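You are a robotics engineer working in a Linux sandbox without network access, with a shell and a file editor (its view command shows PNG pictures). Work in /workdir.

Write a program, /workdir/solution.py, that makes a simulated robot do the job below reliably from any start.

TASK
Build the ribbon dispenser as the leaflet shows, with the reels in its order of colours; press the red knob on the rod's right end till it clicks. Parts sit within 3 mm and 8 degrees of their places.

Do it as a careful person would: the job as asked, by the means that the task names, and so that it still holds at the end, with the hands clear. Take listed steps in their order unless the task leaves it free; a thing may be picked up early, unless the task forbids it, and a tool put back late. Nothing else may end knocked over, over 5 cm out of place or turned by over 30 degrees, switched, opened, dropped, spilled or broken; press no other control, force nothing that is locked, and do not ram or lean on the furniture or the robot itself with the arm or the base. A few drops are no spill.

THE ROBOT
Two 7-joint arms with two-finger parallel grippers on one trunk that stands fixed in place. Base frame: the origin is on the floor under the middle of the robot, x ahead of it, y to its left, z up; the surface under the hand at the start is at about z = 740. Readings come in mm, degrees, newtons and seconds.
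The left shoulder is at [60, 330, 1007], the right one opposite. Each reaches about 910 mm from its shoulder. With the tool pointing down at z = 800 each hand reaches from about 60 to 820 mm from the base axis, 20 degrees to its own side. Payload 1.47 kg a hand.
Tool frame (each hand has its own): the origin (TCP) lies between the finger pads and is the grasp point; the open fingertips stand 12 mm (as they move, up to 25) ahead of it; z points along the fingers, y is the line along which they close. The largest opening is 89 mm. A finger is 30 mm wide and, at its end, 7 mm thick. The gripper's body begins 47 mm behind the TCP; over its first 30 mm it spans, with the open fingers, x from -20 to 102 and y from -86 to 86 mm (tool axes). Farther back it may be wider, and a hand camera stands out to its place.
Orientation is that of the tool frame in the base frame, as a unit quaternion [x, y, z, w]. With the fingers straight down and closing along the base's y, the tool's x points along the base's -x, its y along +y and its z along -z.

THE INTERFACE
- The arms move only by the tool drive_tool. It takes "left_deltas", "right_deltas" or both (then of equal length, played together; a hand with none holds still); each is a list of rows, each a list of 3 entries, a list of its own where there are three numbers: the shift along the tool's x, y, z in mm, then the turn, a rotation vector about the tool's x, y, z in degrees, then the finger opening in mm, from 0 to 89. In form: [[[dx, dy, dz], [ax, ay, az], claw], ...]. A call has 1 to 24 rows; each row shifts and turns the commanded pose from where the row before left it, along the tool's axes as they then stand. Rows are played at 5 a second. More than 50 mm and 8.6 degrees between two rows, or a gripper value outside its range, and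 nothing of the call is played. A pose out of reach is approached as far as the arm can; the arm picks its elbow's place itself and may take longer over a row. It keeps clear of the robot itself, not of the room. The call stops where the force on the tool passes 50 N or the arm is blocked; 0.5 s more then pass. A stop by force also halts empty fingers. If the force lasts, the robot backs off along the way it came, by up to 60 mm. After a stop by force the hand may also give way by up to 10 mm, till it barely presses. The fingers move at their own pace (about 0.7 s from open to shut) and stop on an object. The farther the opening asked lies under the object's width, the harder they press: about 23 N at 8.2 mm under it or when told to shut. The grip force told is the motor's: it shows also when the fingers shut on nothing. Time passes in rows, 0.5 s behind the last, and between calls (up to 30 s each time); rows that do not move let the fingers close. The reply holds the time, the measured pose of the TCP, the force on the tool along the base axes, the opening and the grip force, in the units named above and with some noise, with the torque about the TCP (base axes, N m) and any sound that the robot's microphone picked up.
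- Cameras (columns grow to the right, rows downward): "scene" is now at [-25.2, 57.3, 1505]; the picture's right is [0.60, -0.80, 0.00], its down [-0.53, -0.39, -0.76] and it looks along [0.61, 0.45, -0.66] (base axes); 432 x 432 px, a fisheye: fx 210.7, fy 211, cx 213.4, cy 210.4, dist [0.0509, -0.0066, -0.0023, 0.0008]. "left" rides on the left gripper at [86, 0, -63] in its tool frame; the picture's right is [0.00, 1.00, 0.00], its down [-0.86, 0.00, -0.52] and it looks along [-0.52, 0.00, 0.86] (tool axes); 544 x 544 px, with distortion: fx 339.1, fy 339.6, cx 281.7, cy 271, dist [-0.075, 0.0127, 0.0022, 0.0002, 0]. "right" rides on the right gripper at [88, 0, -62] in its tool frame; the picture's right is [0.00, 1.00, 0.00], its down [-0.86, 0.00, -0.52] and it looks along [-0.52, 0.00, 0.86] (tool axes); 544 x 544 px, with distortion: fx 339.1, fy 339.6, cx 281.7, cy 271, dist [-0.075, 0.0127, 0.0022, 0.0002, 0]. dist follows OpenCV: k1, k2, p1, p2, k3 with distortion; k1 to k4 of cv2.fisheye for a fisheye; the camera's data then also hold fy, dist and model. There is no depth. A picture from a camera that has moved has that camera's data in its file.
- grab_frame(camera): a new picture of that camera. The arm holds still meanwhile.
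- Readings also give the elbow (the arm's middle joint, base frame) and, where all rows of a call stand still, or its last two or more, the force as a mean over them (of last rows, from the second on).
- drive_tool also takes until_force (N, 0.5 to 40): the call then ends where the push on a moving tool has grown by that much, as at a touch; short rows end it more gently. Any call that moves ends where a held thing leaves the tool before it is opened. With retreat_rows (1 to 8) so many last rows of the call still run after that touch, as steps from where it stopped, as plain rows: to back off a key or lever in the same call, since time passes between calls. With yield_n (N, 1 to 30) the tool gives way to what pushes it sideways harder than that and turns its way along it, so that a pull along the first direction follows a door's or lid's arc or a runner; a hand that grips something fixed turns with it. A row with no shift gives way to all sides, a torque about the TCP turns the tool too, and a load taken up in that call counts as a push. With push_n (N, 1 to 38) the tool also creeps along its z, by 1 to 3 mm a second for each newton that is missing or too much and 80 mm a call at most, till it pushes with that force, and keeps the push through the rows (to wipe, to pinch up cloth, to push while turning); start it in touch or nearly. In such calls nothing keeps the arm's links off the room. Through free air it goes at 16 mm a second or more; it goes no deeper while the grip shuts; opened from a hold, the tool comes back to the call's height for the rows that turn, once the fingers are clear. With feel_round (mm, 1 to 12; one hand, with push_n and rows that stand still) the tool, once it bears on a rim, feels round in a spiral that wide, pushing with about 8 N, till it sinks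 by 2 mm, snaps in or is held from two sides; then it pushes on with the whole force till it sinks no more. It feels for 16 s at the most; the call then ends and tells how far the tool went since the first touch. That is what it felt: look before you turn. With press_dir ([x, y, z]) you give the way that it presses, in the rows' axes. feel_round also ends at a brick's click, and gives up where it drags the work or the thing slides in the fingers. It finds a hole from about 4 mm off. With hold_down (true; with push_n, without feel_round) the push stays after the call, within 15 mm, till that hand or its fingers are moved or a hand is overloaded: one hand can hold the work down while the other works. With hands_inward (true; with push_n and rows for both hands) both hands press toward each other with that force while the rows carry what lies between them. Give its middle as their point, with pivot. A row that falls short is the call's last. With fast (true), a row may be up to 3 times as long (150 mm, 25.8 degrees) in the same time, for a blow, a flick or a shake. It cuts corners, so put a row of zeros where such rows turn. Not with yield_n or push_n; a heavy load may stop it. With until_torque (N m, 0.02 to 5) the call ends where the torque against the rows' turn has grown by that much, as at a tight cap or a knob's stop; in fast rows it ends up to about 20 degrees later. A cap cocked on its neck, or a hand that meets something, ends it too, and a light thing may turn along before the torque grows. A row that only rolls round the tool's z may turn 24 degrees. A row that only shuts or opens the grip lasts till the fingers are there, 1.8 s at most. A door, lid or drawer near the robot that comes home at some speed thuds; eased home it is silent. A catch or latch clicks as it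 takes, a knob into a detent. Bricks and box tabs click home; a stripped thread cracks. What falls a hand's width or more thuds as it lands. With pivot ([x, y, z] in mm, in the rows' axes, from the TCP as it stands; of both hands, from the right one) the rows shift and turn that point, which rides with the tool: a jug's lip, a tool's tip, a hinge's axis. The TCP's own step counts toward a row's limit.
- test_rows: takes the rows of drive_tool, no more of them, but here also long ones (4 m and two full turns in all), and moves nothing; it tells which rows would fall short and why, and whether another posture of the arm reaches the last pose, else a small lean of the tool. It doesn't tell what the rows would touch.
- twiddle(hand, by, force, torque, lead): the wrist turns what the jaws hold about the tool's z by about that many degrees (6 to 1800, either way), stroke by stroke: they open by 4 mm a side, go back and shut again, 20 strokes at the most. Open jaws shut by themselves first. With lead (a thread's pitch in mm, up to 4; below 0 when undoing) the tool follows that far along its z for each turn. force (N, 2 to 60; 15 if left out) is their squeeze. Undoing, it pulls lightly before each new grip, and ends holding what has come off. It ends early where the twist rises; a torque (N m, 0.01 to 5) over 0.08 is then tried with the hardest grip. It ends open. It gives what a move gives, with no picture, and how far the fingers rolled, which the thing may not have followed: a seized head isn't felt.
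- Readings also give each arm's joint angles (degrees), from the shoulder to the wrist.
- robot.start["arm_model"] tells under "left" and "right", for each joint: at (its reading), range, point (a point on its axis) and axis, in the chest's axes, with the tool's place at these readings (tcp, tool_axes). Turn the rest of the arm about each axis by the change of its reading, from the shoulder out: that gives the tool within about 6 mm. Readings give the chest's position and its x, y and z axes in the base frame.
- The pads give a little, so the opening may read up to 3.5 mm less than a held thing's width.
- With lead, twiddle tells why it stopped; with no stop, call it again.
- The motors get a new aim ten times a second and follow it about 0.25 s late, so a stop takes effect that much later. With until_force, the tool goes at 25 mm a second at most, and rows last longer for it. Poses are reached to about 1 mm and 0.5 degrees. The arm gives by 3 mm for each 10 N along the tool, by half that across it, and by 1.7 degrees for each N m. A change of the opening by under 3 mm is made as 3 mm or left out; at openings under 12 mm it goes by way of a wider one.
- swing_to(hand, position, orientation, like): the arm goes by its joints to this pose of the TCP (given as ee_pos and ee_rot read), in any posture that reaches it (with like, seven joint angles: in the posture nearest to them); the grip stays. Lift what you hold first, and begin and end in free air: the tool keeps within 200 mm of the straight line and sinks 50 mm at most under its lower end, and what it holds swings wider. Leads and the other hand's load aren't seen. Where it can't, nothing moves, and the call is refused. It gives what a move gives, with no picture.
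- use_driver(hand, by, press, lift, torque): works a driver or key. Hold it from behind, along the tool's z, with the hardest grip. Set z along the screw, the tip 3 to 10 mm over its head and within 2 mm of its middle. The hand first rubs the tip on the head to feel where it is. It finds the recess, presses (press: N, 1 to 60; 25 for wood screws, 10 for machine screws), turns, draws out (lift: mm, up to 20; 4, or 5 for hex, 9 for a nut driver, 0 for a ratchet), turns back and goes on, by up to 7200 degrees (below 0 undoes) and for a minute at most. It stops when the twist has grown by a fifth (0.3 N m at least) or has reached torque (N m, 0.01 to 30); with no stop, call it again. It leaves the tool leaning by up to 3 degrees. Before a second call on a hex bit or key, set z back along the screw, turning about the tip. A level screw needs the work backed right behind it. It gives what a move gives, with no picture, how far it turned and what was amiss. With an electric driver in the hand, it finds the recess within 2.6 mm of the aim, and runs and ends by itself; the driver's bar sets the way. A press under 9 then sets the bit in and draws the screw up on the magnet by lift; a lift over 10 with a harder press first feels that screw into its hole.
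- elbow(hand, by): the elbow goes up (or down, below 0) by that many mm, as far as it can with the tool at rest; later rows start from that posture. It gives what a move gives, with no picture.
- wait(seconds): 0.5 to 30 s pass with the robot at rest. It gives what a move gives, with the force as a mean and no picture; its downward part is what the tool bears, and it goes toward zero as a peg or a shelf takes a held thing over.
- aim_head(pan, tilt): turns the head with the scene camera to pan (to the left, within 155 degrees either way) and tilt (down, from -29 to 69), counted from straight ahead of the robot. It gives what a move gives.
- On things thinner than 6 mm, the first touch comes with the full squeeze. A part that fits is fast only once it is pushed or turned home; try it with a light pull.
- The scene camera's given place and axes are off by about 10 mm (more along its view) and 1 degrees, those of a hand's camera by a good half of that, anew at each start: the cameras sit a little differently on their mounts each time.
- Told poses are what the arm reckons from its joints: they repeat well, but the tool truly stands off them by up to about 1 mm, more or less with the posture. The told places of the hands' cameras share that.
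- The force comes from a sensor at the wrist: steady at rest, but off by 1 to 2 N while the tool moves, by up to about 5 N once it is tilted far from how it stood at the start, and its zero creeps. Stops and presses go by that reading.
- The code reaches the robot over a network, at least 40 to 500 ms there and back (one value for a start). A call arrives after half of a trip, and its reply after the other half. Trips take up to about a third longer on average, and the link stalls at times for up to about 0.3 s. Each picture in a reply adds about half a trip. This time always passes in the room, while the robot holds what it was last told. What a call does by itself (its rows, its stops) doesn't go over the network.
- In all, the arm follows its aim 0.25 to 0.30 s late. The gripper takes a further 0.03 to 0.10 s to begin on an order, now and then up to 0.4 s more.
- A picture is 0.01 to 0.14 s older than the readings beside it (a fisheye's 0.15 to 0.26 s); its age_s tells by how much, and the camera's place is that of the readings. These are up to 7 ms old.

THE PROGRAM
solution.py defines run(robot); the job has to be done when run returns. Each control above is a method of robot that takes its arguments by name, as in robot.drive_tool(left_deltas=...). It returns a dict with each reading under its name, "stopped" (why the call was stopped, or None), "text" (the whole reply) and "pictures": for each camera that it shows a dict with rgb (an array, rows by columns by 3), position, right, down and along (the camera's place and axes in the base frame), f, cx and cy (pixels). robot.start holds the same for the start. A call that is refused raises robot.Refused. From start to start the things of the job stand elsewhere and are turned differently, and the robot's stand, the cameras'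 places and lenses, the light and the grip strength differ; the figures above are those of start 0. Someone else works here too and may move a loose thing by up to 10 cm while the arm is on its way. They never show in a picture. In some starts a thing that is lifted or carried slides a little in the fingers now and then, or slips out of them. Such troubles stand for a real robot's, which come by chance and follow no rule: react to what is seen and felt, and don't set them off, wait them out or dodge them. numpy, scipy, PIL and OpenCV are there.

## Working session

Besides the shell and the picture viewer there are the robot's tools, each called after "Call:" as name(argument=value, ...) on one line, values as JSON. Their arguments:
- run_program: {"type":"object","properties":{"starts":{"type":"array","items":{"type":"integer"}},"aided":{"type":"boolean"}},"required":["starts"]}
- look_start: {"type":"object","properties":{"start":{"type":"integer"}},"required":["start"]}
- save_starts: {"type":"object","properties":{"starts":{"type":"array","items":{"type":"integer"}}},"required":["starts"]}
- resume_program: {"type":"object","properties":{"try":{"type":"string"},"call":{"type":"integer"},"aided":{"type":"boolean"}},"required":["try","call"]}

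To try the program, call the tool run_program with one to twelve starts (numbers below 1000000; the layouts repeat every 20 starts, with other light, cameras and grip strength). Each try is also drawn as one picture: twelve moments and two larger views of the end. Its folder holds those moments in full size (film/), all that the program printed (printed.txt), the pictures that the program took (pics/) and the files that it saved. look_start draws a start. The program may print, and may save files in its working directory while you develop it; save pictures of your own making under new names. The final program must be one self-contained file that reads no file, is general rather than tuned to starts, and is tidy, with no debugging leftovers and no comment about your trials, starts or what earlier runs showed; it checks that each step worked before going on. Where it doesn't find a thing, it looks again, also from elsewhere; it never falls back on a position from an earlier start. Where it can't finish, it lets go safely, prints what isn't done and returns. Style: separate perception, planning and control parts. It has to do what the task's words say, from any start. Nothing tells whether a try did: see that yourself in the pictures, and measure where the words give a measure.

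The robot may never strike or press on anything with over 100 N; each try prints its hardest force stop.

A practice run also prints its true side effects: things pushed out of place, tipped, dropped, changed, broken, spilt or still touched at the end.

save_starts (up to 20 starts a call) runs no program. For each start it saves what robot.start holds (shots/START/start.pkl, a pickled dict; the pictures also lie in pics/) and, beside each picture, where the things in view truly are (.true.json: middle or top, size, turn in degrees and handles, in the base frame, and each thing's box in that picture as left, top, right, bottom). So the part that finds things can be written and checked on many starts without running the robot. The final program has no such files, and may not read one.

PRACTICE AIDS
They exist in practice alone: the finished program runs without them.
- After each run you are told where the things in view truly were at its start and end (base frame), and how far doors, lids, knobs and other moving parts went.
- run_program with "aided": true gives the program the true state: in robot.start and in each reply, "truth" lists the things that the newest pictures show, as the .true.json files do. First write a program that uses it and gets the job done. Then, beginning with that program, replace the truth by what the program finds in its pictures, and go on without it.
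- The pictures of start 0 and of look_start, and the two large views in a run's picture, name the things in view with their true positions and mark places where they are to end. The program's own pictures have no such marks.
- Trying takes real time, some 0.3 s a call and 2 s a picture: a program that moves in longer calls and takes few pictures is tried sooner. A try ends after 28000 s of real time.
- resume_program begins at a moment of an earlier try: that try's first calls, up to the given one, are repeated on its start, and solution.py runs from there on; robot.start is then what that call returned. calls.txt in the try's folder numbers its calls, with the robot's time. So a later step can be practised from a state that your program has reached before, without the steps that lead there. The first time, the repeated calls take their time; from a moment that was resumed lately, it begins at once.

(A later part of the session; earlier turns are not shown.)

```bash
cd /workdir; cat src/c_sight.py
```

```text
# ---------------------------------------------------------------------------
# Perception, first half: pictures, and fitting shapes to their edges
# ---------------------------------------------------------------------------

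HANDS = ("left", "right")
CAMERA_MOUNT = frame([86.5, 0.0, -62.8], [0, 1, 0], [-0.5165, 0.0, 0.8563])
WOOD = (160, 128, 90)


class Link:
    """A pose that a fit may change. It is expected at mean, give or take spread (three shifts, three turns)."""

    def __init__(self, pose=np.eye(4), spread=(0, 0, 0, 0, 0, 0)):
        self.pose, self.mean, self.spread = pose, pose, np.array(spread, float)

    def strayed(self):
        return untwist(inverse(self.mean) @ self.pose)

    def nudge(self, step):
        self.pose = self.pose @ twist(step)


class Lens:
    """How a lens departs from its data: focal length (per cent), centre (pixels), distortion (per cent)."""

    def __init__(self):
        self.error, self.spread = np.zeros(4), np.array([0.3, 1.5, 1.5, 0.1])

    def strayed(self):
        return self.error

    def nudge(self, step):
        self.error = self.error + step


def pose_of(chain):
    return functools.reduce(np.matmul, [link.pose for link in chain])


class Thing:
    """A thing and its pose on its parent, which is another thing or a hand."""

    def __init__(self, kind, parent, pose, spread):
        self.kind, self.shape, self.colour = kind, SHAPES.get(kind), None
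        self.put(parent, pose, spread)

    def put(self, parent, pose, spread):
        self.parent, self.link = parent, Link(pose, spread)

    def chain(self, tools):
        if self.parent in HANDS:
            return tools[self.parent] + [self.link]
        return (self.parent.chain(tools) if self.parent else []) + [self.link]

    def in_hand(self):
        return self.parent in HANDS or self.parent is not None and self.parent.in_hand()

    def pose(self, tools=None):
        return pose_of(self.chain(tools))


def edge_field(image):
    """For each pixel the way of its edge as cosine and sine of twice the angle, scaled by how clear the edge is."""
    smooth = cv2.GaussianBlur(image.astype(np.float32), (0, 0), 0.8)
    gx, gy = (cv2.Sobel(smooth, cv2.CV_32F, *order, scale=0.125) for order in ((1, 0), (0, 1)))
    field = cv2.GaussianBlur(np.dstack([(gx * gx - gy * gy).sum(axis=2), 2 * (gx * gy).sum(axis=2)]), (0, 0), 0.8)
    return field / (np.linalg.norm(field, axis=2, keepdims=True) + 60.0)


def doubled(directions):
    x, y = np.moveaxis(directions, -1, 0)
    return np.stack([x * x - y * y, 2 * x * y], axis=-1)


def pick(image, pixels):
    """The image's values at an array of rows by columns of pixels."""
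    return cv2.remap(image, pixels.astype(np.float32), None, cv2.INTER_LINEAR)


def hsv(rgb):
    return cv2.cvtColor(rgb.astype(np.float32) / 255, cv2.COLOR_RGB2HSV)


def balance(rgb):
    """The picture with its colour cast and exposure evened out by the wood that it shows."""
    hue, saturation, brightness = np.moveaxis(hsv(rgb[::4, ::4]), -1, 0)
    wood = rgb[::4, ::4][(hue > 20) & (hue < 52) & (saturation > 0.22) & (saturation < 0.7) & (brightness > 0.3)]
    gain = np.array(WOOD) / np.median(wood, axis=0) if len(wood) > 300 else 1.0
    return np.clip(cv2.GaussianBlur(rgb, (0, 0), 0.6) * gain, 0, 255).astype(np.uint8)


class View:
    """A picture of a hand's camera, with the chains of links that lead to both tools as they then stood."""

    def __init__(self, picture, hand, mount, lens, tools, openings):
        self.picture, self.hand, self.lens, self.tools, self.openings = picture, hand, lens, tools, openings
        self.chain = tools[hand] + [mount]
        self.rgb = np.ascontiguousarray(picture["rgb"])
        self.light = cv2.GaussianBlur(self.rgb.astype(np.float32) ** 2 / 255, (0, 0), 0.6)
        self.field = edge_field(self.rgb)
        self.balanced = balance(self.rgb)

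    @property
    def eye(self):
        return pose_of(self.chain)[:3, 3]

    def moved(self, tools, openings):
        """This view as it would be with the hands at other poses; good only for asking what it shows."""
        view = copy.copy(self)
        view.tools, view.openings = {hand: [Link(pose)] for hand, pose in tools.items()}, openings
        view.chain = view.tools[self.hand] + self.chain[-1:]
        return view

    def project(self, points, lens_step=0.0):
        data, error = self.picture, self.lens.error + lens_step
        k1, k2, p1, p2, k3 = data["dist"]
        x, y, z = np.moveaxis(carry(inverse(pose_of(self.chain)), points), -1, 0)
        x, y = x / np.maximum(z, 1e-3), y / np.maximum(z, 1e-3)
        rr = np.minimum(x * x + y * y, 4.0)
        radial = 1 + rr * (k1 + error[3] / 100 + rr * (k2 + rr * k3))
        u = x * radial + 2 * p1 * x * y + p2 * (rr + 2 * x * x)
        v = y * radial + p1 * (rr + 2 * y * y) + 2 * p2 * x * y
        zoom = 1 + error[0] / 100
        pixels = np.stack([u * data["f"] * zoom + data["cx"] + error[1],
                           v * data["fy"] * zoom + data["cy"] + error[2]], axis=-1)
        return np.where(rr[..., None] < 4.0, pixels, -100.0)

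    def shows(self, points, things=(), hands=HANDS):
        """Which points lie in the picture, with none of these things and hands before them."""
        pixels, eye = self.project(points), self.eye
        seen = np.all((pixels > 4) & (pixels < np.array(self.rgb.shape[1::-1]) - 5), axis=1)
        for hand in hands:
            boxes = hand_boxes(self.openings[hand])
            for box in boxes[:-2] if hand == self.hand else boxes:
                seen[seen] = ~box.at(pose_of(self.tools[hand]), 0.7).hides(points[seen], eye)
        for thing in things:
            back = inverse(thing.pose(self.tools))
            seen[seen] = ~thing.shape.hides(carry(back, points[seen]), carry(back, eye))
        return seen

    def colours(self, points):
        """Hue (degrees), saturation and brightness (0 to 1) where the points appear."""
        return hsv(pick(self.balanced, self.project(points).reshape(-1, 1, 2)))[:, 0]

    def flatten(self, points):
        """The picture laid on a grid of points, and where on it something is seen."""
        coarse = points[::3, ::3]
        seen = self.shows(coarse.reshape(-1, 3)).reshape(coarse.shape[:2]).astype(np.uint8)
        seen = cv2.resize(cv2.erode(seen, np.ones((3, 3))), points.shape[1::-1], interpolation=cv2.INTER_NEAREST)
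        return pick(self.balanced, self.project(points)), seen > 0


class Trace:
    """The edge points of a thing that a view ought to show."""

    def __init__(self, view, thing, others):
        self.view, self.thing, self.chain = view, thing, thing.chain(view.tools)
        pose = pose_of(self.chain)
        points, tangents = thing.shape.edges(carry(inverse(pose), view.eye))
        if thing.kind == "fingers":
            seen = view.shows(carry(pose, points), hands=()) & (thing.parent == view.hand)
        else:
            seen = view.shows(carry(pose, points), {thing, *others})
        self.points, self.tangents = points[seen], tangents[seen]
        self.trust = np.ones(len(self.points))

    def project(self, poses=None):
        """The points in the base frame and in the picture, and the edges' normals there."""
        poses = pose_of(self.chain) if poses is None else poses
        turned = np.swapaxes(poses[..., :3, :3], -1, -2)
        points = self.points @ turned + poses[..., None, :3, 3]
        pixels = self.view.project(points)
        along = unit(self.view.project(points + 0.2 * self.tangents @ turned) - pixels)
        return points, pixels, along[..., ::-1] * [-1, 1]

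    def measure(self, reach):
        """How far the picture's edges lie off the points along the normals, and how clear they are."""
        _, pixels, normals = self.project()
        steps = np.arange(-reach - 1, reach + 1.01, 0.5)
        line = pixels[:, None] + steps[None, :, None] * normals[:, None]
        along = (normals[:, ::-1] * [1, -1])[:, None]
        light = np.mean([pick(self.view.light, line + side * along) for side in (-1.2, 0, 1.2)], axis=0)
        slope = np.linalg.norm(light[:, 2:] - light[:, :-2], axis=2)
        shade = np.sqrt(255 * np.maximum(light, 0))
        contrast = np.linalg.norm(shade[:, 2:] - shade[:, :-2], axis=2)
        peak = (slope[:, 1:-1] >= slope[:, :-2]) & (slope[:, 1:-1] > slope[:, 2:])
        merit = peak * slope[:, 1:-1] * np.exp(-2 * (steps[2:-2] / reach) ** 2)
        row, best = np.arange(len(pixels)), merit.argmax(axis=1) + 1
        before, top, after = slope[row, best - 1], slope[row, best], slope[row, best + 1]
        offset = steps[best + 1] + 0.25 * (before - after) / np.minimum(before - 2 * top + after, -1e-6)
        clear = np.clip((contrast[row, best] - 3) / 12, 0, 1) * peak.any(axis=1)
        return np.clip(offset, -reach, reach), clear * self.trust

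    def support(self, poses=None):
        """How much edge of the right way the picture has under each point."""
        _, pixels, normals = self.project(poses)
        field = pick(self.view.field, pixels.reshape(-1, len(self.points), 2)).reshape(pixels.shape)
        return (field * doubled(normals)).sum(axis=-1)

    def jacobian(self, columns, width):
        points, pixels, normals = self.project()

        def rate(moved):
            return ((moved - pixels) * normals).sum(axis=1) / 0.1

        pull = np.column_stack([rate(self.view.project(points + 0.1 * axis)) for axis in np.eye(3)])
        rows = np.zeros((len(points), width))
        for chain, sign in ((self.chain, 1), (self.view.chain, -1)):
            for depth, link in enumerate(chain):
                if link in columns:
                    pose = pose_of(chain[:depth + 1])
                    local = pull @ pose[:3, :3]
                    lever = np.radians(np.cross(carry(inverse(pose), points), local))
                    rows[:, columns[link]] += sign * np.hstack([local, lever])
        if self.view.lens in columns:
            rows[:, columns[self.view.lens]] = np.column_stack(
                [rate(self.view.project(points, 0.1 * axis)) for axis in np.eye(4)])
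        return rows


def traces_of(views, things, others):
    """The traces of the things in the views. Edges that run close beside others are hardly trusted."""
    found = []
    for view in views:
        traces = [trace for trace in (Trace(view, thing, others) for thing in things) if len(trace.points) > 2]
        if not traces:
            continue
        _, pixels, normals = (np.vstack(column) for column in zip(*(trace.project() for trace in traces)))
        a, b = cKDTree(pixels).query_pairs(5, output_type="ndarray").T
        across = np.abs(((pixels[a] - pixels[b]) * normals[a]).sum(axis=1))
        crowded = (np.abs((normals[a] * normals[b]).sum(axis=1)) > 0.95) & (across > 0.7) & (across < 3)
        trust = np.ones(len(pixels))
        trust[np.r_[a[crowded], b[crowded]]] = 0.1
        for trace, share in zip(traces, np.split(trust, np.cumsum([len(trace.points) for trace in traces]))):
            trace.trust = share
        found += traces
    return found


def fit(traces, free, reaches):
    """Changes the free links and lenses till the traces lie on the pictures' edges, seeking ever nearer."""
    if not traces:
        return
    free = list(dict.fromkeys(free))
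    ends = np.cumsum([len(item.spread) for item in free])
    columns = {item: slice(end - len(item.spread), end) for item, end in zip(free, ends)}
    stiffness = 1 / np.maximum(np.concatenate([item.spread for item in free]), 1e-4) ** 2
    for reach in reaches:
        offset, clear = (np.concatenate(column) for column in zip(*(trace.measure(reach) for trace in traces)))
        rows = np.vstack([trace.jacobian(columns, ends[-1]) for trace in traces])
        strayed = np.concatenate([item.strayed() for item in free])
        step = np.zeros(ends[-1])
        for scale in reach / np.array([2.0, 3.0, 4.0, 4.0]):
            weighted = rows.T * (clear / (1 + ((offset - rows @ step) / scale) ** 2) ** 2)
            step = np.linalg.solve(weighted @ rows + np.diag(stiffness), weighted @ offset - stiffness * strayed)
        for item in free:
            item.nudge(step[columns[item]])


def sweep(traces, link, spans, steps):
    """Sets the link to the pose on a grid about it (six spans and steps) where the traces have most support."""
    axes = [np.arange(-int(span / step), int(span / step) + 1) * step for span, step in zip(spans, steps)]
    sixes = np.array(list(itertools.product(*axes)), float)
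    moves = np.tile(np.eye(4), (len(sixes), 1, 1))
    moves[:, :3, :3], moves[:, :3, 3] = Rotation.from_rotvec(sixes[:, 3:], degrees=True).as_matrix(), sixes[:, :3]
    support = -0.01 * np.linalg.norm(sixes / np.maximum(spans, 1e-6), axis=1)
    total = sum(len(trace.points) for trace in traces)
    for trace in traces:
        few = copy.copy(trace)
        stride = max(1, total // 250)
        few.points, few.tangents = trace.points[::stride], trace.tangents[::stride]
        if link in trace.chain:
            pivot = pose_of(trace.chain[:trace.chain.index(link) + 1])
            poses = pivot @ moves @ inverse(pivot) @ pose_of(trace.chain)
        else:
            pivot = pose_of(trace.view.chain)
            poses = pivot @ np.linalg.inv(moves) @ inverse(pivot) @ pose_of(trace.chain)
        support += few.support(poses).sum(axis=1) * stride / total
    link.nudge(sixes[support.argmax()])


def agreement(traces):
    """The share of the traces' points that lie on an edge of the picture."""
    hits = total = 0.0
    for trace in traces:
        offset, clear = trace.measure(2.5)
        hits += (np.minimum(clear * 2, trace.trust) * (np.abs(offset) < 0.8) * (trace.support() > 0.1)).sum()
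        total += trace.trust.sum()
    return hits / (total + 10)
```

```bash
cd /workdir; cat src/d_scene.py
```

```text
# ---------------------------------------------------------------------------
# Perception, second half: finding the things and keeping track of them
# ---------------------------------------------------------------------------

CELL = 2.0                      # the mesh of maps of the table
LEAFLET_SLOPE = 60.0
ON_TABLE = (20, 20, 0, 0, 0, 10)
IN_SEAT = {"reel": (2, 0.7, 0.4, 0, 1.5, 2), "divider": (0.5, 0.5, 0.3, 0.5, 1.5, 1),
           "cheek": (0.5, 0.5, 0.3, 0.5, 1.5, 1), "rod": (5, 0.7, 0.5, 0, 0.4, 0.5),
           "knob": (2, 1, 0.5, 0, 2, 4), "bar": (5, 0.7, 0.5, 0, 0.4, 0.5)}
HALF_TURN = turn(z=180)


def is_brown(colour):
    hue, saturation, brightness = np.moveaxis(colour, -1, 0)
    return ((hue < 27) | (hue > 350)) & (saturation > 0.25) & (saturation < 0.75) & (brightness < 0.46)


def is_pale(colour):
    return (colour[..., 1] < 0.25) & (colour[..., 2] > 0.3)


def is_vivid(colour):
    return (colour[..., 1] > 0.66) & (colour[..., 2] > 0.18)


def has_hue(colour, hue):
    """Wood is near to orange and yellow in hue, so these have to be the more saturated."""
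    least = 0.7 if abs(wrap(hue - 30)) < 25 else 0.45
    near = 10 if abs(wrap(hue - 25)) < 40 else 22
    return (np.abs(wrap(colour[..., 0] - hue)) < near) & (colour[..., 1] > least) & (colour[..., 2] > 0.12)


FEATURES = {
    "edges": edge_field,
    "brown": lambda image: is_brown(hsv(image))[..., None],
    "white": lambda image: is_pale(hsv(image))[..., None] - 0.5,
    "parts": lambda image: (is_vivid(hsv(image)) | is_pale(hsv(image)))[..., None],
}


def patch(x0, x1, y0, y1, weight):
    """Rows of x, y and value, which fill a rectangle and sum to the weight."""
    points = Box([x0, y0, 0], [x1, y1, 0]).lattice(1.0)
    points[:, 2] = weight / len(points)
    return points


def surround(x, y, weight, width=14.0):
    return np.vstack([patch(-x, x, y, y + width, weight * 0.35), patch(-x, x, -y - width, -y, weight * 0.35),
                      patch(x, x + width, -y, y, weight * 0.15), patch(-x - width, -x, -y, y, weight * 0.15)])


def stencil(kind, seats):
    """How a board or holder with parts at these places looks from above: layers of height, feature and rows."""
    shape = SHAPES[kind]
    x, y, _ = shape.hull.high
    if kind == "board":
        top = shape.points[:, 2] == BOARD_TOP
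        layers = [(BOARD_TOP, "edges", np.hstack([shape.points[top, :2], shape.tangents[top, :2] * 2 / top.sum()]))]
    else:
        layers = [(8.0, "brown", np.vstack([patch(-x, x, -y, y, 1), surround(x + 4, y + 4, -1)]))]
    spots = [(carry(pose, SHAPES[part].middle * [1, 0, 1]), SHAPES[part].hull.high)
             for part, pose in seats if part not in ("rod", "bar")]
    if spots:
        rows = [patch(at[0] - size[0], at[0] + size[0], at[1] - size[1] * 0.7, at[1] + size[1] * 0.7, 1 / len(spots))
                for at, size in spots]
        layers.append((spots[0][0][2] + 5, "parts", np.vstack(rows + [surround(x + 10, y + 20, -1)])))
    return layers


LEAFLET_STENCIL = [(0.0, "white", np.vstack([patch(-208, 208, 1, 11, 1), patch(-208, 208, -13, -1, -1),
                                             patch(-232, -214, 1, 11, -0.1), patch(214, 232, 1, 11, -0.1)]))]


def scan(views, table, layers, yaws, count, apart_by=30.0):
    """The best places on the table for a stencil, as pairs of score and pose."""
    x, y = np.meshgrid(np.arange(130, 930, CELL), np.arange(-560, 900, CELL))
    reach = int(max(np.linalg.norm(rows[:, :2], axis=1).max() for _, _, rows in layers) / CELL) + 2
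    maps = []
    for height, feature, _ in layers:
        grid = np.dstack([x, y, np.full(x.shape, table + height)])
        flats = [view.flatten(grid) for view in views]
        mean = sum(FEATURES[feature](image) * seen[..., None] for image, seen in flats)
        mean = mean / np.maximum(sum(seen * 1.0 for _, seen in flats), 1)[..., None]
        maps.append(np.pad(mean.astype(np.float32), ((reach, reach), (reach, reach), (0, 0))))
    best, best_yaw = np.full(x.shape, -np.inf), np.zeros(x.shape)
    for yaw in yaws:
        spin, score = turn(z=yaw)[:2, :2].T, 0.0
        for (_, feature, rows), seen in zip(layers, maps):
            values = rows[:, 2:]
            if feature == "edges":
                values = -doubled(unit(values @ spin)) * np.linalg.norm(values, axis=1, keepdims=True)
            cells = np.round(rows[:, :2] @ spin / CELL).astype(int) + reach
            template = np.zeros((2 * reach + 1, 2 * reach + 1, values.shape[1]), np.float32)
            np.add.at(template, (cells[:, 1], cells[:, 0]), values)
            score = score + cv2.matchTemplate(seen, template, cv2.TM_CCORR)
        best_yaw[score > best] = yaw
        best = np.maximum(best, score)
    found = []
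    for _ in range(count):
        cell = np.unravel_index(best.argmax(), best.shape)
        found.append((best[cell], shift(x[cell], y[cell]) @ turn(z=best_yaw[cell])))
        best[np.hypot(x - x[cell], y - y[cell]) < apart_by] = -np.inf
    return found


class Scene:
    """What the robot knows of its cameras, the table and the things on it."""

    def __init__(self):
        self.mounts = {hand: Link(CAMERA_MOUNT, (8, 8, 10, 0.6, 0.6, 0.6)) for hand in HANDS}
        self.lenses = {hand: Lens() for hand in HANDS}
        self.fingers = [Thing("fingers", hand, np.eye(4), (0.05, 0.05, 0.2, 0, 0, 0)) for hand in HANDS]
        self.table = Thing("table", None, shift(z=740.0), (0, 0, 8, 0, 0, 0))
        self.things, self.leaflets = [], []

    @property
    def height(self):
        return self.table.pose()[2, 3]

    def all_of(self, *kinds):
        return [thing for thing in self.things if thing.kind in kinds]

    def the(self, kind):
        return next(iter(self.all_of(kind)), None)

    def load(self, carrier):
        return [thing for thing in self.things if thing.parent is carrier]

    def settle(self, views, things, reaches=((5, 3), (2, 2)), also=()):
        """Fits the things to the views and tells for each how well it agrees with them."""
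        slack = [link for view in views for chain in view.tools.values() for link in chain[1:]]
        for stage in reaches:
            traces = traces_of(views, things, self.things)
            fit(traces, [thing.link for thing in things] + slack + list(also), stage)
        return {thing: agreement([trace for trace in traces if trace.thing is thing]) for thing in things}

    def best_views(self, views, thing, count):
        """The views that show most of a thing, near ones first."""
        def worth(view):
            points = carry(thing.pose(view.tools), thing.shape.core)
            return view.shows(points).mean() ** 3 / np.linalg.norm(points[0] - view.eye)

        return sorted(views, key=worth, reverse=True)[:count]

    def core_colours(self, views, thing):
        others = [other for other in self.things if other is not thing]
        found = [np.zeros((0, 3))]
        for view in views:
            points = carry(thing.pose(view.tools), thing.shape.core)
            seen = view.shows(points, others)
            if seen.any():
                found.append(view.colours(points[seen]))
        return np.vstack(found)

    # The cameras

    def sight_cameras(self, views):
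        """Finds roughly how each camera sits on its hand, from the open fingers."""
        for fingers in self.fingers:
            own, mount = [view for view in views if view.hand == fingers.parent], self.mounts[fingers.parent]
            sweep(traces_of(own[:2], [fingers], []), mount, (21, 21, 28, 0, 0, 0), (1.5, 1.5, 2.5, 1, 1, 1))
            fit(traces_of(own, [fingers], []), [mount], (5, 4, 3, 2))

    def calibrate(self, views):
        """Fits cameras, table and things to all views at once."""
        cameras = [*self.mounts.values(), *self.lenses.values(), self.table.link]
        self.settle(views, self.things + self.fingers, ((8, 6, 5, 4), (4, 4, 3, 3)), cameras)
        self.tell_ends(views)
        sharp = [thing for thing in self.things if thing.kind not in SEATS]
        holders = [holder.link for holder in self.all_of(*SEATS)]
        return self.settle(views, sharp + self.fingers, ((3, 3, 2, 2, 2),), cameras + holders)

    # The board and the holders

    def find(self, views, kind):
        """Finds the board or a holder, with what it carries. Tells whether it is there."""
        carrier = self.the(kind)
        new = carrier is None
        if new:
            carrier = Thing(kind, self.table, np.eye(4), ON_TABLE)
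            self.things += [carrier] + [Thing(kinds[0], carrier, pose, IN_SEAT[kinds[0]])
                                        for kinds, pose in SEATS.get(kind, [])]
        load, before = self.load(carrier), carrier.link
        layers = stencil(kind, [(part.kind, part.link.mean) for part in load])
        yaws = np.arange(0, 180 if new and kind != "board" else 360, 4.0)
        tries = []
        for score, pose in scan(views, self.height, layers, yaws, 3):
            if score < 0.3 or tries and score < 0.7 * tries[0][2]:
                break
            for flip in (np.eye(4), shift(y=2 * SLOT_Y) @ HALF_TURN) if kind == "board" else (np.eye(4),):
                carrier.put(self.table, pose @ flip, ON_TABLE)
                tries.append((self.home_in(self.best_views(views, carrier, 3), carrier), carrier.link, score))
        share, carrier.link, _ = max(tries, key=lambda entry: entry[0] + entry[2], default=(0, before, 0))
        if share < 0.25:
            carrier.link = before
            if new:
                self.things = [thing for thing in self.things if thing not in [carrier] + load]
            return False
        if new:
            self.tell_parts(self.best_views(views, carrier, 4), carrier)
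        return True

    def home_in(self, views, carrier, span=9.0):
        """Brings a roughly known carrier and its load on to the edges. Tells the agreement."""
        shares = []
        group = [carrier] + self.load(carrier)
        sweep(traces_of(views, group, self.things), carrier.link, (span, span, 0, 0, 0, 4), (1.5, 1.5, 1, 1, 1, 1))
        for view in views:
            start = carrier.link.pose
            traces = traces_of([view], group, self.things)
            fit(traces, [carrier.link], (6, 4, 3, 2))
            shares.append((agreement(traces), carrier.link.pose))
            carrier.link.pose = start
        share, carrier.link.pose = max(shares, key=lambda entry: entry[0])
        return share

    def tell_parts(self, views, holder):
        """Finds out by their colours which kind of part each seat holds, and where the cheeks' arms are."""
        def share(part, test):
            return test(self.core_colours(views, part)).sum()

        for part in self.load(holder):
            if part.kind == "divider" and share(part, is_vivid) > share(part, is_pale):
                part.kind, part.shape = "cheek", SHAPES["cheek"]
                self.choose_way(part, lambda: share(part, is_vivid))
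            elif part.kind == "bar":
                self.choose_way(holder, lambda: share(part, is_pale))

    @staticmethod
    def choose_way(thing, merit):
        """Turns a thing round if that has more merit."""
        links = [Link(pose, thing.link.spread) for pose in (thing.link.pose, thing.link.pose @ HALF_TURN)]
        merits = []
        for thing.link in links:
            merits.append(merit())
        thing.link = links[int(np.argmax(merits))]

    def tell_ends(self, views):
        """Finds out at which end the rod has its head, and as far as can be seen the knob its bore."""
        rod, knob = self.the("rod"), self.the("knob")

        def merit(part):
            sweep(traces_of(views, [part], self.things), part.link, (12, 0, 0, 0, 0, 0), (1, 1, 1, 1, 1, 1))
            return self.settle(views, [part])[part]

        self.choose_way(rod, lambda: merit(rod))
        self.choose_way(knob, lambda: merit(knob))

    def shows_bore(self, view, knob):
        """Whether the knob's face that is turned to the camera has the bore in it."""
        pose = knob.pose(view.tools)
        x = KNOB_HALF * np.sign(carry(inverse(pose), view.eye)[0])
        middle = view.colours(carry(pose, np.vstack([circle(x, radius)[::6] for radius in (1.5, 3, 4.5)])))[:, 2]
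        rim = view.colours(carry(pose, circle(x, 6.7)[::6]))[:, 2]
        return np.percentile(middle, 20) / np.median(rim) < 0.8

    def learn_colours(self, views):
        for part in self.all_of("reel", "cheek", "knob"):
            colours = self.core_colours(views, part)
            hues = colours[is_vivid(colours), 0]
            if len(hues):
                part.colour = hues[np.abs(wrap(hues[:200, None] - hues[:200])).sum(axis=1).argmin()]

    # Keeping track

    def confirms(self, views, part, share):
        """Whether a fitted part has both the edges and the colour that it should have."""
        colours = self.core_colours(views, part)
        if len(colours) > 20 and part.colour is not None and has_hue(colours, part.colour).mean() < 0.25:
            return False
        if len(colours) > 20 and part.kind in ("divider", "bar") and (colours[:, 1] < 0.33).mean() < 0.4:
            return False
        return share > 0.4

    def follow(self, views, carrier):
        """Fits a carrier and its load anew, if they are still near where they were. Tells whether they are."""
        group = [carrier] + self.load(carrier)
        before = [thing.link.pose for thing in group]
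        for span in (0.0, 15.0):
            carrier.put(self.table, before[0], ON_TABLE)
            if span:
                self.home_in(views, carrier, span)
            fit(traces_of(views, group, self.things), [carrier.link], (6, 4))
            self.settle(views, group, ((3, 2, 2),))
            if agreement(traces_of(views, group, self.things)) > 0.45:
                return True
            for thing, pose in zip(group, before):
                thing.link.pose = pose
        return False

    def sees(self, views, part):
        return self.confirms(views, part, agreement(traces_of(views, [part], self.things)))

    def gauge(self, views, part):
        """Measures how a part sits between the fingers, where it may have slid. Tells whether that worked."""
        before = part.link.pose
        loose = part.link.spread > 1.5
        for span in (3.0, 12.0):
            part.put(part.parent, before, part.link.spread)
            spans, steps = loose * np.array([span] * 3 + [span * 1.5] * 3), np.array([1.0] * 3 + [1.5] * 3)
            if part.shape.hull.high[0] > 50:
                spans[3:], steps[3:] = spans[3:] / 3, steps[3:] / 3
            sweep(traces_of(views, [part], self.things), part.link, spans, steps * (1 if span < 5 else 1.5))
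            part.link.mean = part.link.pose
            share = self.settle(views, [part], ((4, 3), (2, 2)))[part]
            if self.confirms(views, part, share - (0.15 if span < 5 else 0)):
                return True
        part.link.pose = before
        return False

    def bare(self, views):
        """A test that tells of points on the table whether some view shows bare wood there."""
        def test(points):
            wood = np.zeros(len(points), bool)
            for view in views:
                hue, saturation, brightness = view.colours(points).T
                wood |= (view.shows(points) & (np.abs(hue - 33) < 8) & (np.abs(saturation - 0.48) < 0.17)
                         & (brightness > 0.25))
            return wood

        return test

    # The leaflets

    def find_leaflets(self, views):
        """Finds the sheets that lean at the back by their lower edges."""
        found = scan(views, self.height, LEAFLET_STENCIL, np.arange(-120, -59, 1.0), 2, apart_by=400.0)
        self.leaflets = [self.table.pose() @ pose @ turn(x=LEAFLET_SLOPE) for score, pose in found if score > 0.06]

    def read_order(self, views):
        """The reels from left to right, as a leaflet's last panel shows them from above; None if none is read."""
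        reels = self.all_of("reel")
        x, y = np.meshgrid(np.arange(65.0, 215.0), np.arange(20.0, 85.0))
        readings = []
        for leaflet, view in itertools.product(self.leaflets, views):
            image, seen = view.flatten(carry(leaflet, np.dstack([x, y, np.zeros(x.shape)])))
            spots = []
            for reel in reels:
                cover = cv2.blur((has_hue(hsv(image), reel.colour) & seen) * 1.0, (9, 25))
                best = cover >= cover.max() - 0.05
                spots.append((np.median(x[best]), cover.max()))
            places, covers = np.array(spots).T
            gaps = np.diff(np.sort(places))
            if covers.min() > 0.5 and np.ptp(gaps) < 0.4 * gaps.mean():
                readings.append((covers.min(), np.argsort(places)))
        return [reels[i] for i in max(readings, key=lambda entry: entry[0])[1]] if readings else None
```

```bash
cd /workdir; cat src/e_planning.py src/f_control.py
```

```text
# ---------------------------------------------------------------------------
# Planning: grasps, vantages, routes, and a site for the board
# ---------------------------------------------------------------------------

OPEN = 89.0
SHOULDER = {"left": np.array([60.0, 330.0, 1007.0]), "right": np.array([60.0, -330.0, 1007.0])}
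SIDE = {"left": 1.0, "right": -1.0}
OTHER = {"left": "right", "right": "left"}
UPPER_ARM, FOREARM = 298.0, 354.0
FINGERS_DOWN = turn(y=180)
FACING = -90.0                  # the board's yaw when its front is turned to the robot


def pointing(yaw, lean=0.0):
    """The tool pointing down, its camera on the side opposite to the yaw; a lean lifts the camera."""
    return turn(z=yaw) @ turn(y=lean) @ FINGERS_DOWN


def looking_at(point, distance, yaw, pitch):
    """The tool's pose for its camera to look at a point, toward the yaw and pitched from straight down."""
    tool = pointing(yaw, 31.1 - pitch)
    camera = tool @ CAMERA_MOUNT
    return shift(*(np.asarray(point) - distance * camera[:3, 2] - camera[:3, 3])) @ tool


def raised(pose, height):
    return shift(z=height) @ pose


def backed(tool, distance):
    return tool @ shift(z=-distance)


def heading(tool):
    _, _, z, w = Rotation.from_matrix(tool[:3, :3] @ FINGERS_DOWN[:3, :3]).as_quat()
    return wrap(2 * np.degrees(np.arctan2(z, w)))


def bearing(hand, tool):
    offset = tool[:3, 3] - SHOULDER[hand]
    return np.degrees(np.arctan2(offset[1], offset[0]))


def winding(hand, tool):
    """About how far the last joint is turned from one of its stops; the other is at 360."""
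    return (SIDE[hand] * (heading(tool) - bearing(hand, tool))) % 360.0


def wrist(hand, tool):
    flange = carry(tool, [0, 0, -247])
    inward = SHOULDER[hand] - flange
    return flange + 76 * unit(inward - (inward @ tool[:3, 2]) * tool[:3, 2])


def forearm(hand, tool):
    """A box about the forearm, with the elbow held high."""
    end = wrist(hand, tool)
    span = min(np.linalg.norm(end - SHOULDER[hand]), UPPER_ARM + FOREARM - 1)
    along = unit(end - SHOULDER[hand])
    run = (span ** 2 + UPPER_ARM ** 2 - FOREARM ** 2) / (2 * span)
    elbow = SHOULDER[hand] + run * along + np.sqrt(max(UPPER_ARM ** 2 - run ** 2, 0)) * unit(UP - along[2] * along)
    return Box([-52, -52, -50], [52, 52, FOREARM], frame(end, UP, elbow - end))


def strain(hand, tool):
    """A cost for poses near the end of the arm's reach or of the last joint's travel."""
    stretch = np.linalg.norm(wrist(hand, tool) - SHOULDER[hand])
    return (max(stretch - 595, 0) / 10) ** 2 + (max(abs(winding(hand, tool) - 180) - 135, 0) / 7) ** 2


def track(hand, start, wound, goals, step=40.0):
    """The poses, one for each row, that lead through the goals. The tool turns the way that its last joint allows."""
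    poses = []
    for goal in goals:
        rewound = winding(hand, goal)
        if abs(wrap(rewound - wound)) < 20:
            rewound = wound + wrap(rewound - wound)
        yaw, spin = heading(start), SIDE[hand] * (rewound - wound) + bearing(hand, goal) - bearing(hand, start)
        first = turn(z=-yaw) @ shift(*-start[:3, 3]) @ start
        last = turn(z=-yaw - spin) @ shift(*-goal[:3, 3]) @ goal
        move = goal[:3, 3] - start[:3, 3]
        count = int(np.ceil(max(np.linalg.norm(move) / step, (abs(spin) + apart(first, last)[1]) / 8, 1)))
        for share in np.arange(1, count + 1) / count:
            poses.append(shift(*(start[:3, 3] + share * move)) @ turn(z=yaw + spin * share) @ blend(first, last, share))
        poses.append(poses[-1])
        start, wound = goal, rewound
    return poses


@functools.lru_cache(maxsize=64)
def hand_skin(opening):
    return np.vstack([box.skin(5.0 if i < 4 else 14.0) for i, box in enumerate(hand_boxes(opening))])


class Grip:
    """How a kind of thing is held: the opening before, its width, the opening after, the tool's poses on it,
    the turns of the thing that make no difference, how it may slide in the fingers, and its weight."""

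    def __init__(self, opening, width, release, holds, ways, play, weight=0.2):
        self.opening, self.width, self.release = opening, width, release
        self.holds, self.ways, self.play, self.weight = holds, ways, play, weight


def rolls(angles, flips=(0,)):
    return [(abs(angle) / 15, turn(z=flip) @ turn(x=angle)) for flip in flips for angle in angles]


def holds(point, past, width, yaws, leans):
    """Poses of the tool whose fingertips go past a point by some distance, each with a cost."""
    return [(abs(lean) / 12, backed(shift(*point) @ pointing(yaw, lean), fingertip(width) - past))
            for yaw in yaws for lean in leans]


PLATE_PLAY = (0.15, 3, 3, 5, 0.4, 0.4)
GRIPS = {
    "board": Grip(58, 44, 58, holds((0, SLOT_Y, 15), 0, 44, (0,), (0,)), rolls((0,)), (3, 0.2, 1, 0.5, 3, 0.5), 3.0),
    "cheek": Grip(24, 6, 18, holds((0, 0, 42), 12, 6, (-90, 90), (0, 12, 24, -12, -24)), rolls((0,)), PLATE_PLAY),
    "divider": Grip(24, 6, 18, holds((0, 0, 42), 12, 6, (-90,), (0, 12, 24, -12, -24)), rolls((0,), (0, 180)),
                    PLATE_PLAY),
    "reel": Grip(70, 56, 66, holds((0, 0, 0), 7, 56, (0,), (0, 10, 20, -10)), rolls((0, 10, -10), (0, 180)),
                 (3, 0.2, 3, 0, 5, 0.7), 1.0),
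    "rod": Grip(36, 22, 36, holds((ROD_NECK - 1.5 - FINGER_HALF, 0, 0), 9, 22, (0,), (0,)), rolls((0, 15, -15, 30, -30)),
                (3, 1.2, 5, 0, 3, 0.7)),
    "knob": Grip(29, 22, 36, holds((1.5 + FINGER_HALF - KNOB_HALF, 0, 0), 6, 22, (180,), (0,)),
                 rolls((0, 7, -7, 15, -15)), (3, 0.2, 3, 0, 5, 1)),
    "bar": Grip(22, 8, 13, holds((0, 0, 0), 4, 8, (0,), (0,)), rolls((0, 15, -15), (0, 180)), (3, 0.2, 3, 0, 3, 0.5)),
}
GRIPS["board"].holds += holds((0, SLOT_Y, 15), 0, 44, (180,), (0,))
BAR_WAYS = [(0.0, turn(x=35) @ turn(z=flip)) for flip in (0, 180)]      # the hand leans away from the reels


def places():
    """Where the parts belong on the board: the slots and the bays from left to right, then rod, knob and bar."""
    return ([shift(PITCH * (i - 2.5), SLOT_Y, SLOT_FLOOR) for i in range(6)],
            [shift(PITCH * (i - 2), SLOT_Y, AXLE_Z) for i in range(5)],
            shift(-CHEEK_FACE - ROD_NECK, SLOT_Y, AXLE_Z), shift(CHEEK_FACE + KNOB_HALF + 1, SLOT_Y, AXLE_Z),
            shift(0, BAR_Y, BAR_Z))


SLOTS, BAYS, ROD_PLACE, KNOB_PLACE, BAR_PLACE = places()


class Planner:
    """Chooses poses and ways that keep clear of what the scene holds. The stance tells how the hands stand."""

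    def __init__(self, scene, stance):
        self.scene, self.stance = scene, stance

    def held_by(self, hand):
        return next((thing for thing in self.scene.things if thing.parent == hand), None)

    def fixtures(self, without=()):
        """Boxes about the table, the leaflets and all that is not in a hand."""
        boxes = [Box([-2000, -2000, -50], [2000, 2000, 0], self.scene.table.pose())]
        boxes += [Box([-214, -50, -90], [214, 310, 2], pose) for pose in self.scene.leaflets]
        for thing in self.scene.things:
            if thing not in without and not thing.in_hand():
                boxes += [box.at(thing.pose()) for box in thing.shape.boxes]
        return boxes

    def arm_boxes(self, hand):
        tool, held = self.stance.aim[hand], self.held_by(hand)
        boxes = [box.at(tool, 6.0) for box in hand_boxes(self.stance.width(hand))] + [forearm(hand, tool)]
        return boxes + ([box.at(tool @ held.link.pose) for box in held.shape.boxes] if held else [])

    def body(self, opening, held=None):
        """Points on a hand and on what it holds, in the tool frame."""
        points = hand_skin(round(opening))
        return np.vstack([points, carry(held.link.pose, held.shape.skin)]) if held else points

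    @staticmethod
    def gaps(hand, tool, body, boxes):
        """How far a hand at this pose, with its forearm, stays from each box; far counts as 40."""
        points = np.vstack([carry(tool, body), forearm(hand, tool).centreline()])
        radii = np.r_[np.zeros(len(body)), np.full(len(points) - len(body), 55.0)]
        gaps = np.full(len(boxes), 40.0)
        rough = points[::12]
        for i, box in enumerate(boxes):
            if box.gap(rough).min() < 130:
                gaps[i] = min((box.gap(points) - radii).min(), 40.0)
        return gaps

    def cost(self, hand, tool, opening, boxes, wish=8.0):
        gap = self.gaps(hand, tool, self.body(opening), boxes).min()
        return strain(hand, tool) + 8 * (max(wish - gap, 0) / wish) ** 2 + (40 - 5 * gap if gap < 0.3 else 0)

    def best_way(self, hand, pose, ways, hold, opening, without):
        """The cost, and the turn of the thing at this pose, with which a hold on it suits the hand best."""
        boxes = self.fixtures(without)
        options = []
        for price, way in ways:
            tool = pose @ way @ hold
            options.append((price + self.cost(hand, tool, opening, boxes)
                            + 0.5 * self.cost(hand, raised(tool, 60), opening, boxes), way))
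        return min(options, key=lambda option: option[0])

    def place_way(self, hand, part, place, hold):
        grip = GRIPS[part.kind]
        ways, without = grip.ways, [part]
        if part.kind == "bar":
            ways, without = BAR_WAYS, [part] + self.scene.all_of("reel")
        return self.best_way(hand, self.scene.the("board").pose() @ place, ways, hold, grip.release, without)

    def grasp(self, hand, part, place):
        """The cost, the turn of the part and the hold on it that suit both taking and placing it."""
        grip = GRIPS[part.kind]
        options = []
        for price, hold in grip.holds:
            cost, way = self.best_way(hand, part.pose(), grip.ways, hold, grip.opening, [part])
            options.append((price + cost + self.place_way(hand, part, place, hold)[0], way, hold))
        return min(options, key=lambda option: option[0])

    def route(self, hand, goal, opening):
        """The poses of a clear way to the goal, and by how much it falls short of being clear."""
        start, wound, held = self.stance.aim[hand], self.stance.wound(hand), self.held_by(hand)
        body = self.body(self.stance.width(hand), held)
        if not held and abs(opening - self.stance.width(hand)) > 3:
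            body = np.vstack([body, self.body(opening)])
        fixtures, arm = self.fixtures(), self.arm_boxes(OTHER[hand])
        boxes = fixtures + arm
        wanted = np.minimum(np.minimum(self.gaps(hand, start, body, boxes), 10.0) - 1, np.r_[
            self.gaps(hand, goal, body, fixtures) - 1, np.full(len(arm), 5.0)])
        if (self.gaps(hand, goal, body, boxes) < wanted).any():
            return [], np.inf
        best = ([], np.inf)
        for vias in self.detours(hand, start, goal):
            poses, short = track(hand, start, wound, vias + [goal]), 0.0
            for gaps in self.gaps_along(hand, [start] + poses, body, boxes):
                short = max(short, (wanted - gaps).max())
                if short >= best[1]:
                    break
            best = min(best, (poses, short), key=lambda option: option[1])
            if short <= 0:
                break
        return best

    def gaps_along(self, hand, poses, body, boxes):
        """The gaps at the poses, and between them where something is near."""
        before = self.gaps(hand, poses[0], body, boxes)
        for a, b in zip(poses, poses[1:]):
            after = self.gaps(hand, b, body, boxes)
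            yield after
            if before.min() + after.min() < 50 and sum(apart(a, b)) > 8:
                yield from (self.gaps(hand, blend(a, b, share), body, boxes) for share in (0.5, 0.25, 0.75))
            before = after

    @staticmethod
    def detours(hand, start, goal):
        """Lists of poses to pass, the shortest ways first."""
        yield []
        top = max(start[2, 3], goal[2, 3])
        for rise, back, out in sorted(itertools.product((0, 18, 40, 75, 130), (0, 40, 90), (0, 90)), key=sum):
            over = [raised(pose, top + rise - pose[2, 3]) for pose in (start, goal)]
            aside = [shift(-back, SIDE[hand] * out) @ pose for pose in over] if back or out else []
            yield over[:1] + aside + over[1:]

    @staticmethod
    def standoff(part, tool, opening):
        """How far back from this pose the fingertips are clear of a part."""
        depth = carry(inverse(tool) @ part.pose(), part.shape.skin)[:, 2].min()
        return max(fingertip(opening) - depth, 0.0) + 6

    def rest(self, hand):
        """A pose high at the hand's own side, with the last joint wound much as it is."""
        tool = shift(370, SIDE[hand] * 420, self.scene.height + 240)
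        wound = np.clip(self.stance.wound(hand), 60, 300)
        return tool @ pointing(bearing(hand, tool) + SIDE[hand] * wound)

    def vantage(self, hand, sample, points, wishes):
        """The best pose for a hand to see the points, of wishes that give cost, distance, yaw and pitch."""
        boxes = self.fixtures() + self.arm_boxes(OTHER[hand])
        best = (np.inf, None)
        for price, *where in sorted(wishes):
            if price < best[0]:
                tool = looking_at(points.mean(axis=0), *where)
                price += self.cost(hand, tool, OPEN, boxes, wish=25.0)
            if price < best[0]:
                view = sample.moved({hand: tool, OTHER[hand]: self.stance.aim[OTHER[hand]]},
                                    {hand: OPEN, OTHER[hand]: self.stance.width(OTHER[hand])})
                price += 12 * (1 - view.shows(points, self.scene.things).mean())
                best = min(best, (price, tool), key=lambda option: option[0])
        return best[1]

    def site(self, bare):
        """The pose on the table at which the board is best built on; its present one if that will do."""
        board = self.scene.the("board")
        here = board.pose()
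        boxes = self.fixtures([board] + self.scene.load(board))[1:]
        leaflets = boxes[:len(self.scene.leaflets)]
        footprint = Box([-92, -45, 0], [92, 45, 0]).lattice(15.0)
        axle = shift(0, SLOT_Y, AXLE_Z + 14)

        def cost(pose):
            gap = min(box.gap(carry(pose, board.shape.skin)).min() for box in boxes)
            total = (max(18 - gap, 0) / 4) ** 2 + (100 if gap < 4 else 0) + (wrap(yaw_of(pose) - FACING) / 18) ** 2
            total += strain("right", pose @ SLOTS[0] @ shift(z=110) @ pointing(-90, 12))
            total += strain("left", pose @ BAYS[-1] @ shift(z=70) @ pointing(0, -5))
            for hand, x, yaw in (("left", -275, 0), ("left", -98, 0), ("right", 125, 180)):
                total += self.cost(hand, pose @ axle @ shift(x) @ pointing(yaw), 36, leaflets, wish=20.0)
            return total

        if cost(here) < 3:
            return here
        sites = [shift(x, y) @ shift(*here[:3, 3]) @ turn(z=FACING + yaw)
                 for x in range(-60, 61, 15) for y in range(-60, 61, 20) for yaw in range(-24, 25, 8)]
        sites = [pose for pose in sites if min(box.gap(carry(pose, footprint)).min() for box in boxes) > 4]
        ranked = sorted(((cost(pose) + apart(pose, here)[0] / 60 + 1.5, pose) for pose in sites), key=lambda o: o[0])
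        for price, pose in ranked:
            if price > cost(here):
                break
            spots = carry(pose, footprint)
            if (bare(spots) | (board.shape.hull.at(here).gap(spots) < 12)).mean() > 0.93:
                return pose
        return here


# ---------------------------------------------------------------------------
# Control: driving the arms
# ---------------------------------------------------------------------------

class Slipped(Exception):
    """What a hand held is no longer between its fingers."""

    def __init__(self, hand):
        super().__init__(f"something slipped from the {hand} hand")
        self.hand = hand


class Arms:
    """Drives the hands by poses in the base frame, and keeps count of what they were last told."""

    def __init__(self, robot):
        self.robot, self.reading = robot, robot.start
        self.aim = {hand: self.pose(hand) for hand in HANDS}
        self.claw = {hand: self.width(hand) for hand in HANDS}
        self.holding = {}       # for each hand that holds something, how wide that is

    def pose(self, hand):
        pose = shift(*self.reading[hand + "_ee_pos"])
        pose[:3, :3] = Rotation.from_quat(self.reading[hand + "_ee_rot"]).as_matrix()
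        return pose

    def width(self, hand):
        return float(self.reading[hand + "_gripper_width"])

    def force(self, hand):
        return np.array(self.reading.get(hand + "_mean force", self.reading[hand + "_force"]), float)

    def wound(self, hand):
        """The winding of the pose aimed at, on the side of the stops where the last joint is."""
        wound, joint = winding(hand, self.aim[hand]), self.reading[hand + "_joint angles"][6] + 180
        return wound + 360 * np.round((joint - wound) / 360)

    def heard(self, sound):
        return sound in self.reading["text"].lower()

    def play(self, hand, poses, **options):
        """Plays the poses as rows, and lets the readings correct the aim. Returns what was amiss, or None."""
        for first in range(0, len(poses), 24):
            leg = [self.aim[hand]] + poses[first:first + 24]
            steps = [untwist(inverse(a) @ b) for a, b in zip(leg, leg[1:])]
            rows = [[step[:3].tolist(), step[3:].tolist(), float(self.claw[hand])] for step in steps]
            self.reading = self.robot.drive_tool(**{hand + "_deltas": rows}, **options)
            self.aim[hand] = leg[-1]
            if self.reading["stopped"]:
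                passed = [blend(a, b, share) for a, b in zip(leg, leg[1:]) for share in np.linspace(0, 1, 21)]
                self.aim[hand] = min(passed, key=lambda pose: sum(apart(pose, self.pose(hand))))
                break
        self.check_holds()
        distance, angle = apart(self.aim[hand], self.pose(hand))
        if np.linalg.norm(self.force(hand)) > 7:
            return self.reading["stopped"] or "the hand bears on something"
        if distance > 4 or angle > 2:
            self.aim[hand] = self.pose(hand)
            return self.reading["stopped"] or "the pose is out of reach"
        self.aim[hand] = blend(self.aim[hand], self.pose(hand), 0.7)
        return self.reading["stopped"]

    def check_holds(self):
        for hand, width in self.holding.items():
            if self.width(hand) < width - 3.5:
                del self.holding[hand]
                raise Slipped(hand)

    def glide(self, hand, goals, step=25.0, **options):
        """Goes straight through the goals."""
        return self.play(hand, track(hand, self.aim[hand], self.wound(hand), goals, step), **options)

    def feel(self, hand, goal, force=4.0, step=5.0):
        """Goes slowly toward the goal, till the hand meets something."""
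        return self.glide(hand, [goal], step, until_force=force)

    def trim(self, hand, goal, back, within=0.35, point=(0, 0, 0)):
        """Lines a point of the tool up with the goal, each time coming from the side that back points to."""
        for _ in range(4):
            miss = carry(goal, point) - carry(self.pose(hand), point)
            if np.linalg.norm(np.cross(miss, unit(back))) < within and apart(goal, self.pose(hand))[1] < within + 0.2:
                return
            if self.play(hand, [shift(*back) @ goal, goal]):
                return

    def wiggle(self, hand, way, steps):
        """Moves by some steps along the way, swaying a little so that nothing that is drawn out stays jammed."""
        start = self.aim[hand]
        sway = [0.5, 0.5, -0.5, -0.5] * steps
        poses = [shift(*way * (i + 1) / steps) @ start @ shift(sway[i], sway[i]) for i in range(steps)]
        return self.play(hand, poses + [shift(*way) @ start] * 4)

    def set_claw(self, hand, opening):
        self.claw[hand] = opening
        self.holding.pop(hand, None)
        self.play(hand, [self.aim[hand]] * 3)

    def grip(self, hand, width):
        """Shuts the fingers. Tells whether they hold something of this width."""
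        self.set_claw(hand, 0)
        if -4 < self.width(hand) - width < 2.5:
            self.holding[hand] = self.width(hand)
        return hand in self.holding

    def picture(self, hand):
        return self.robot.grab_frame(camera=hand)["pictures"][hand]
```

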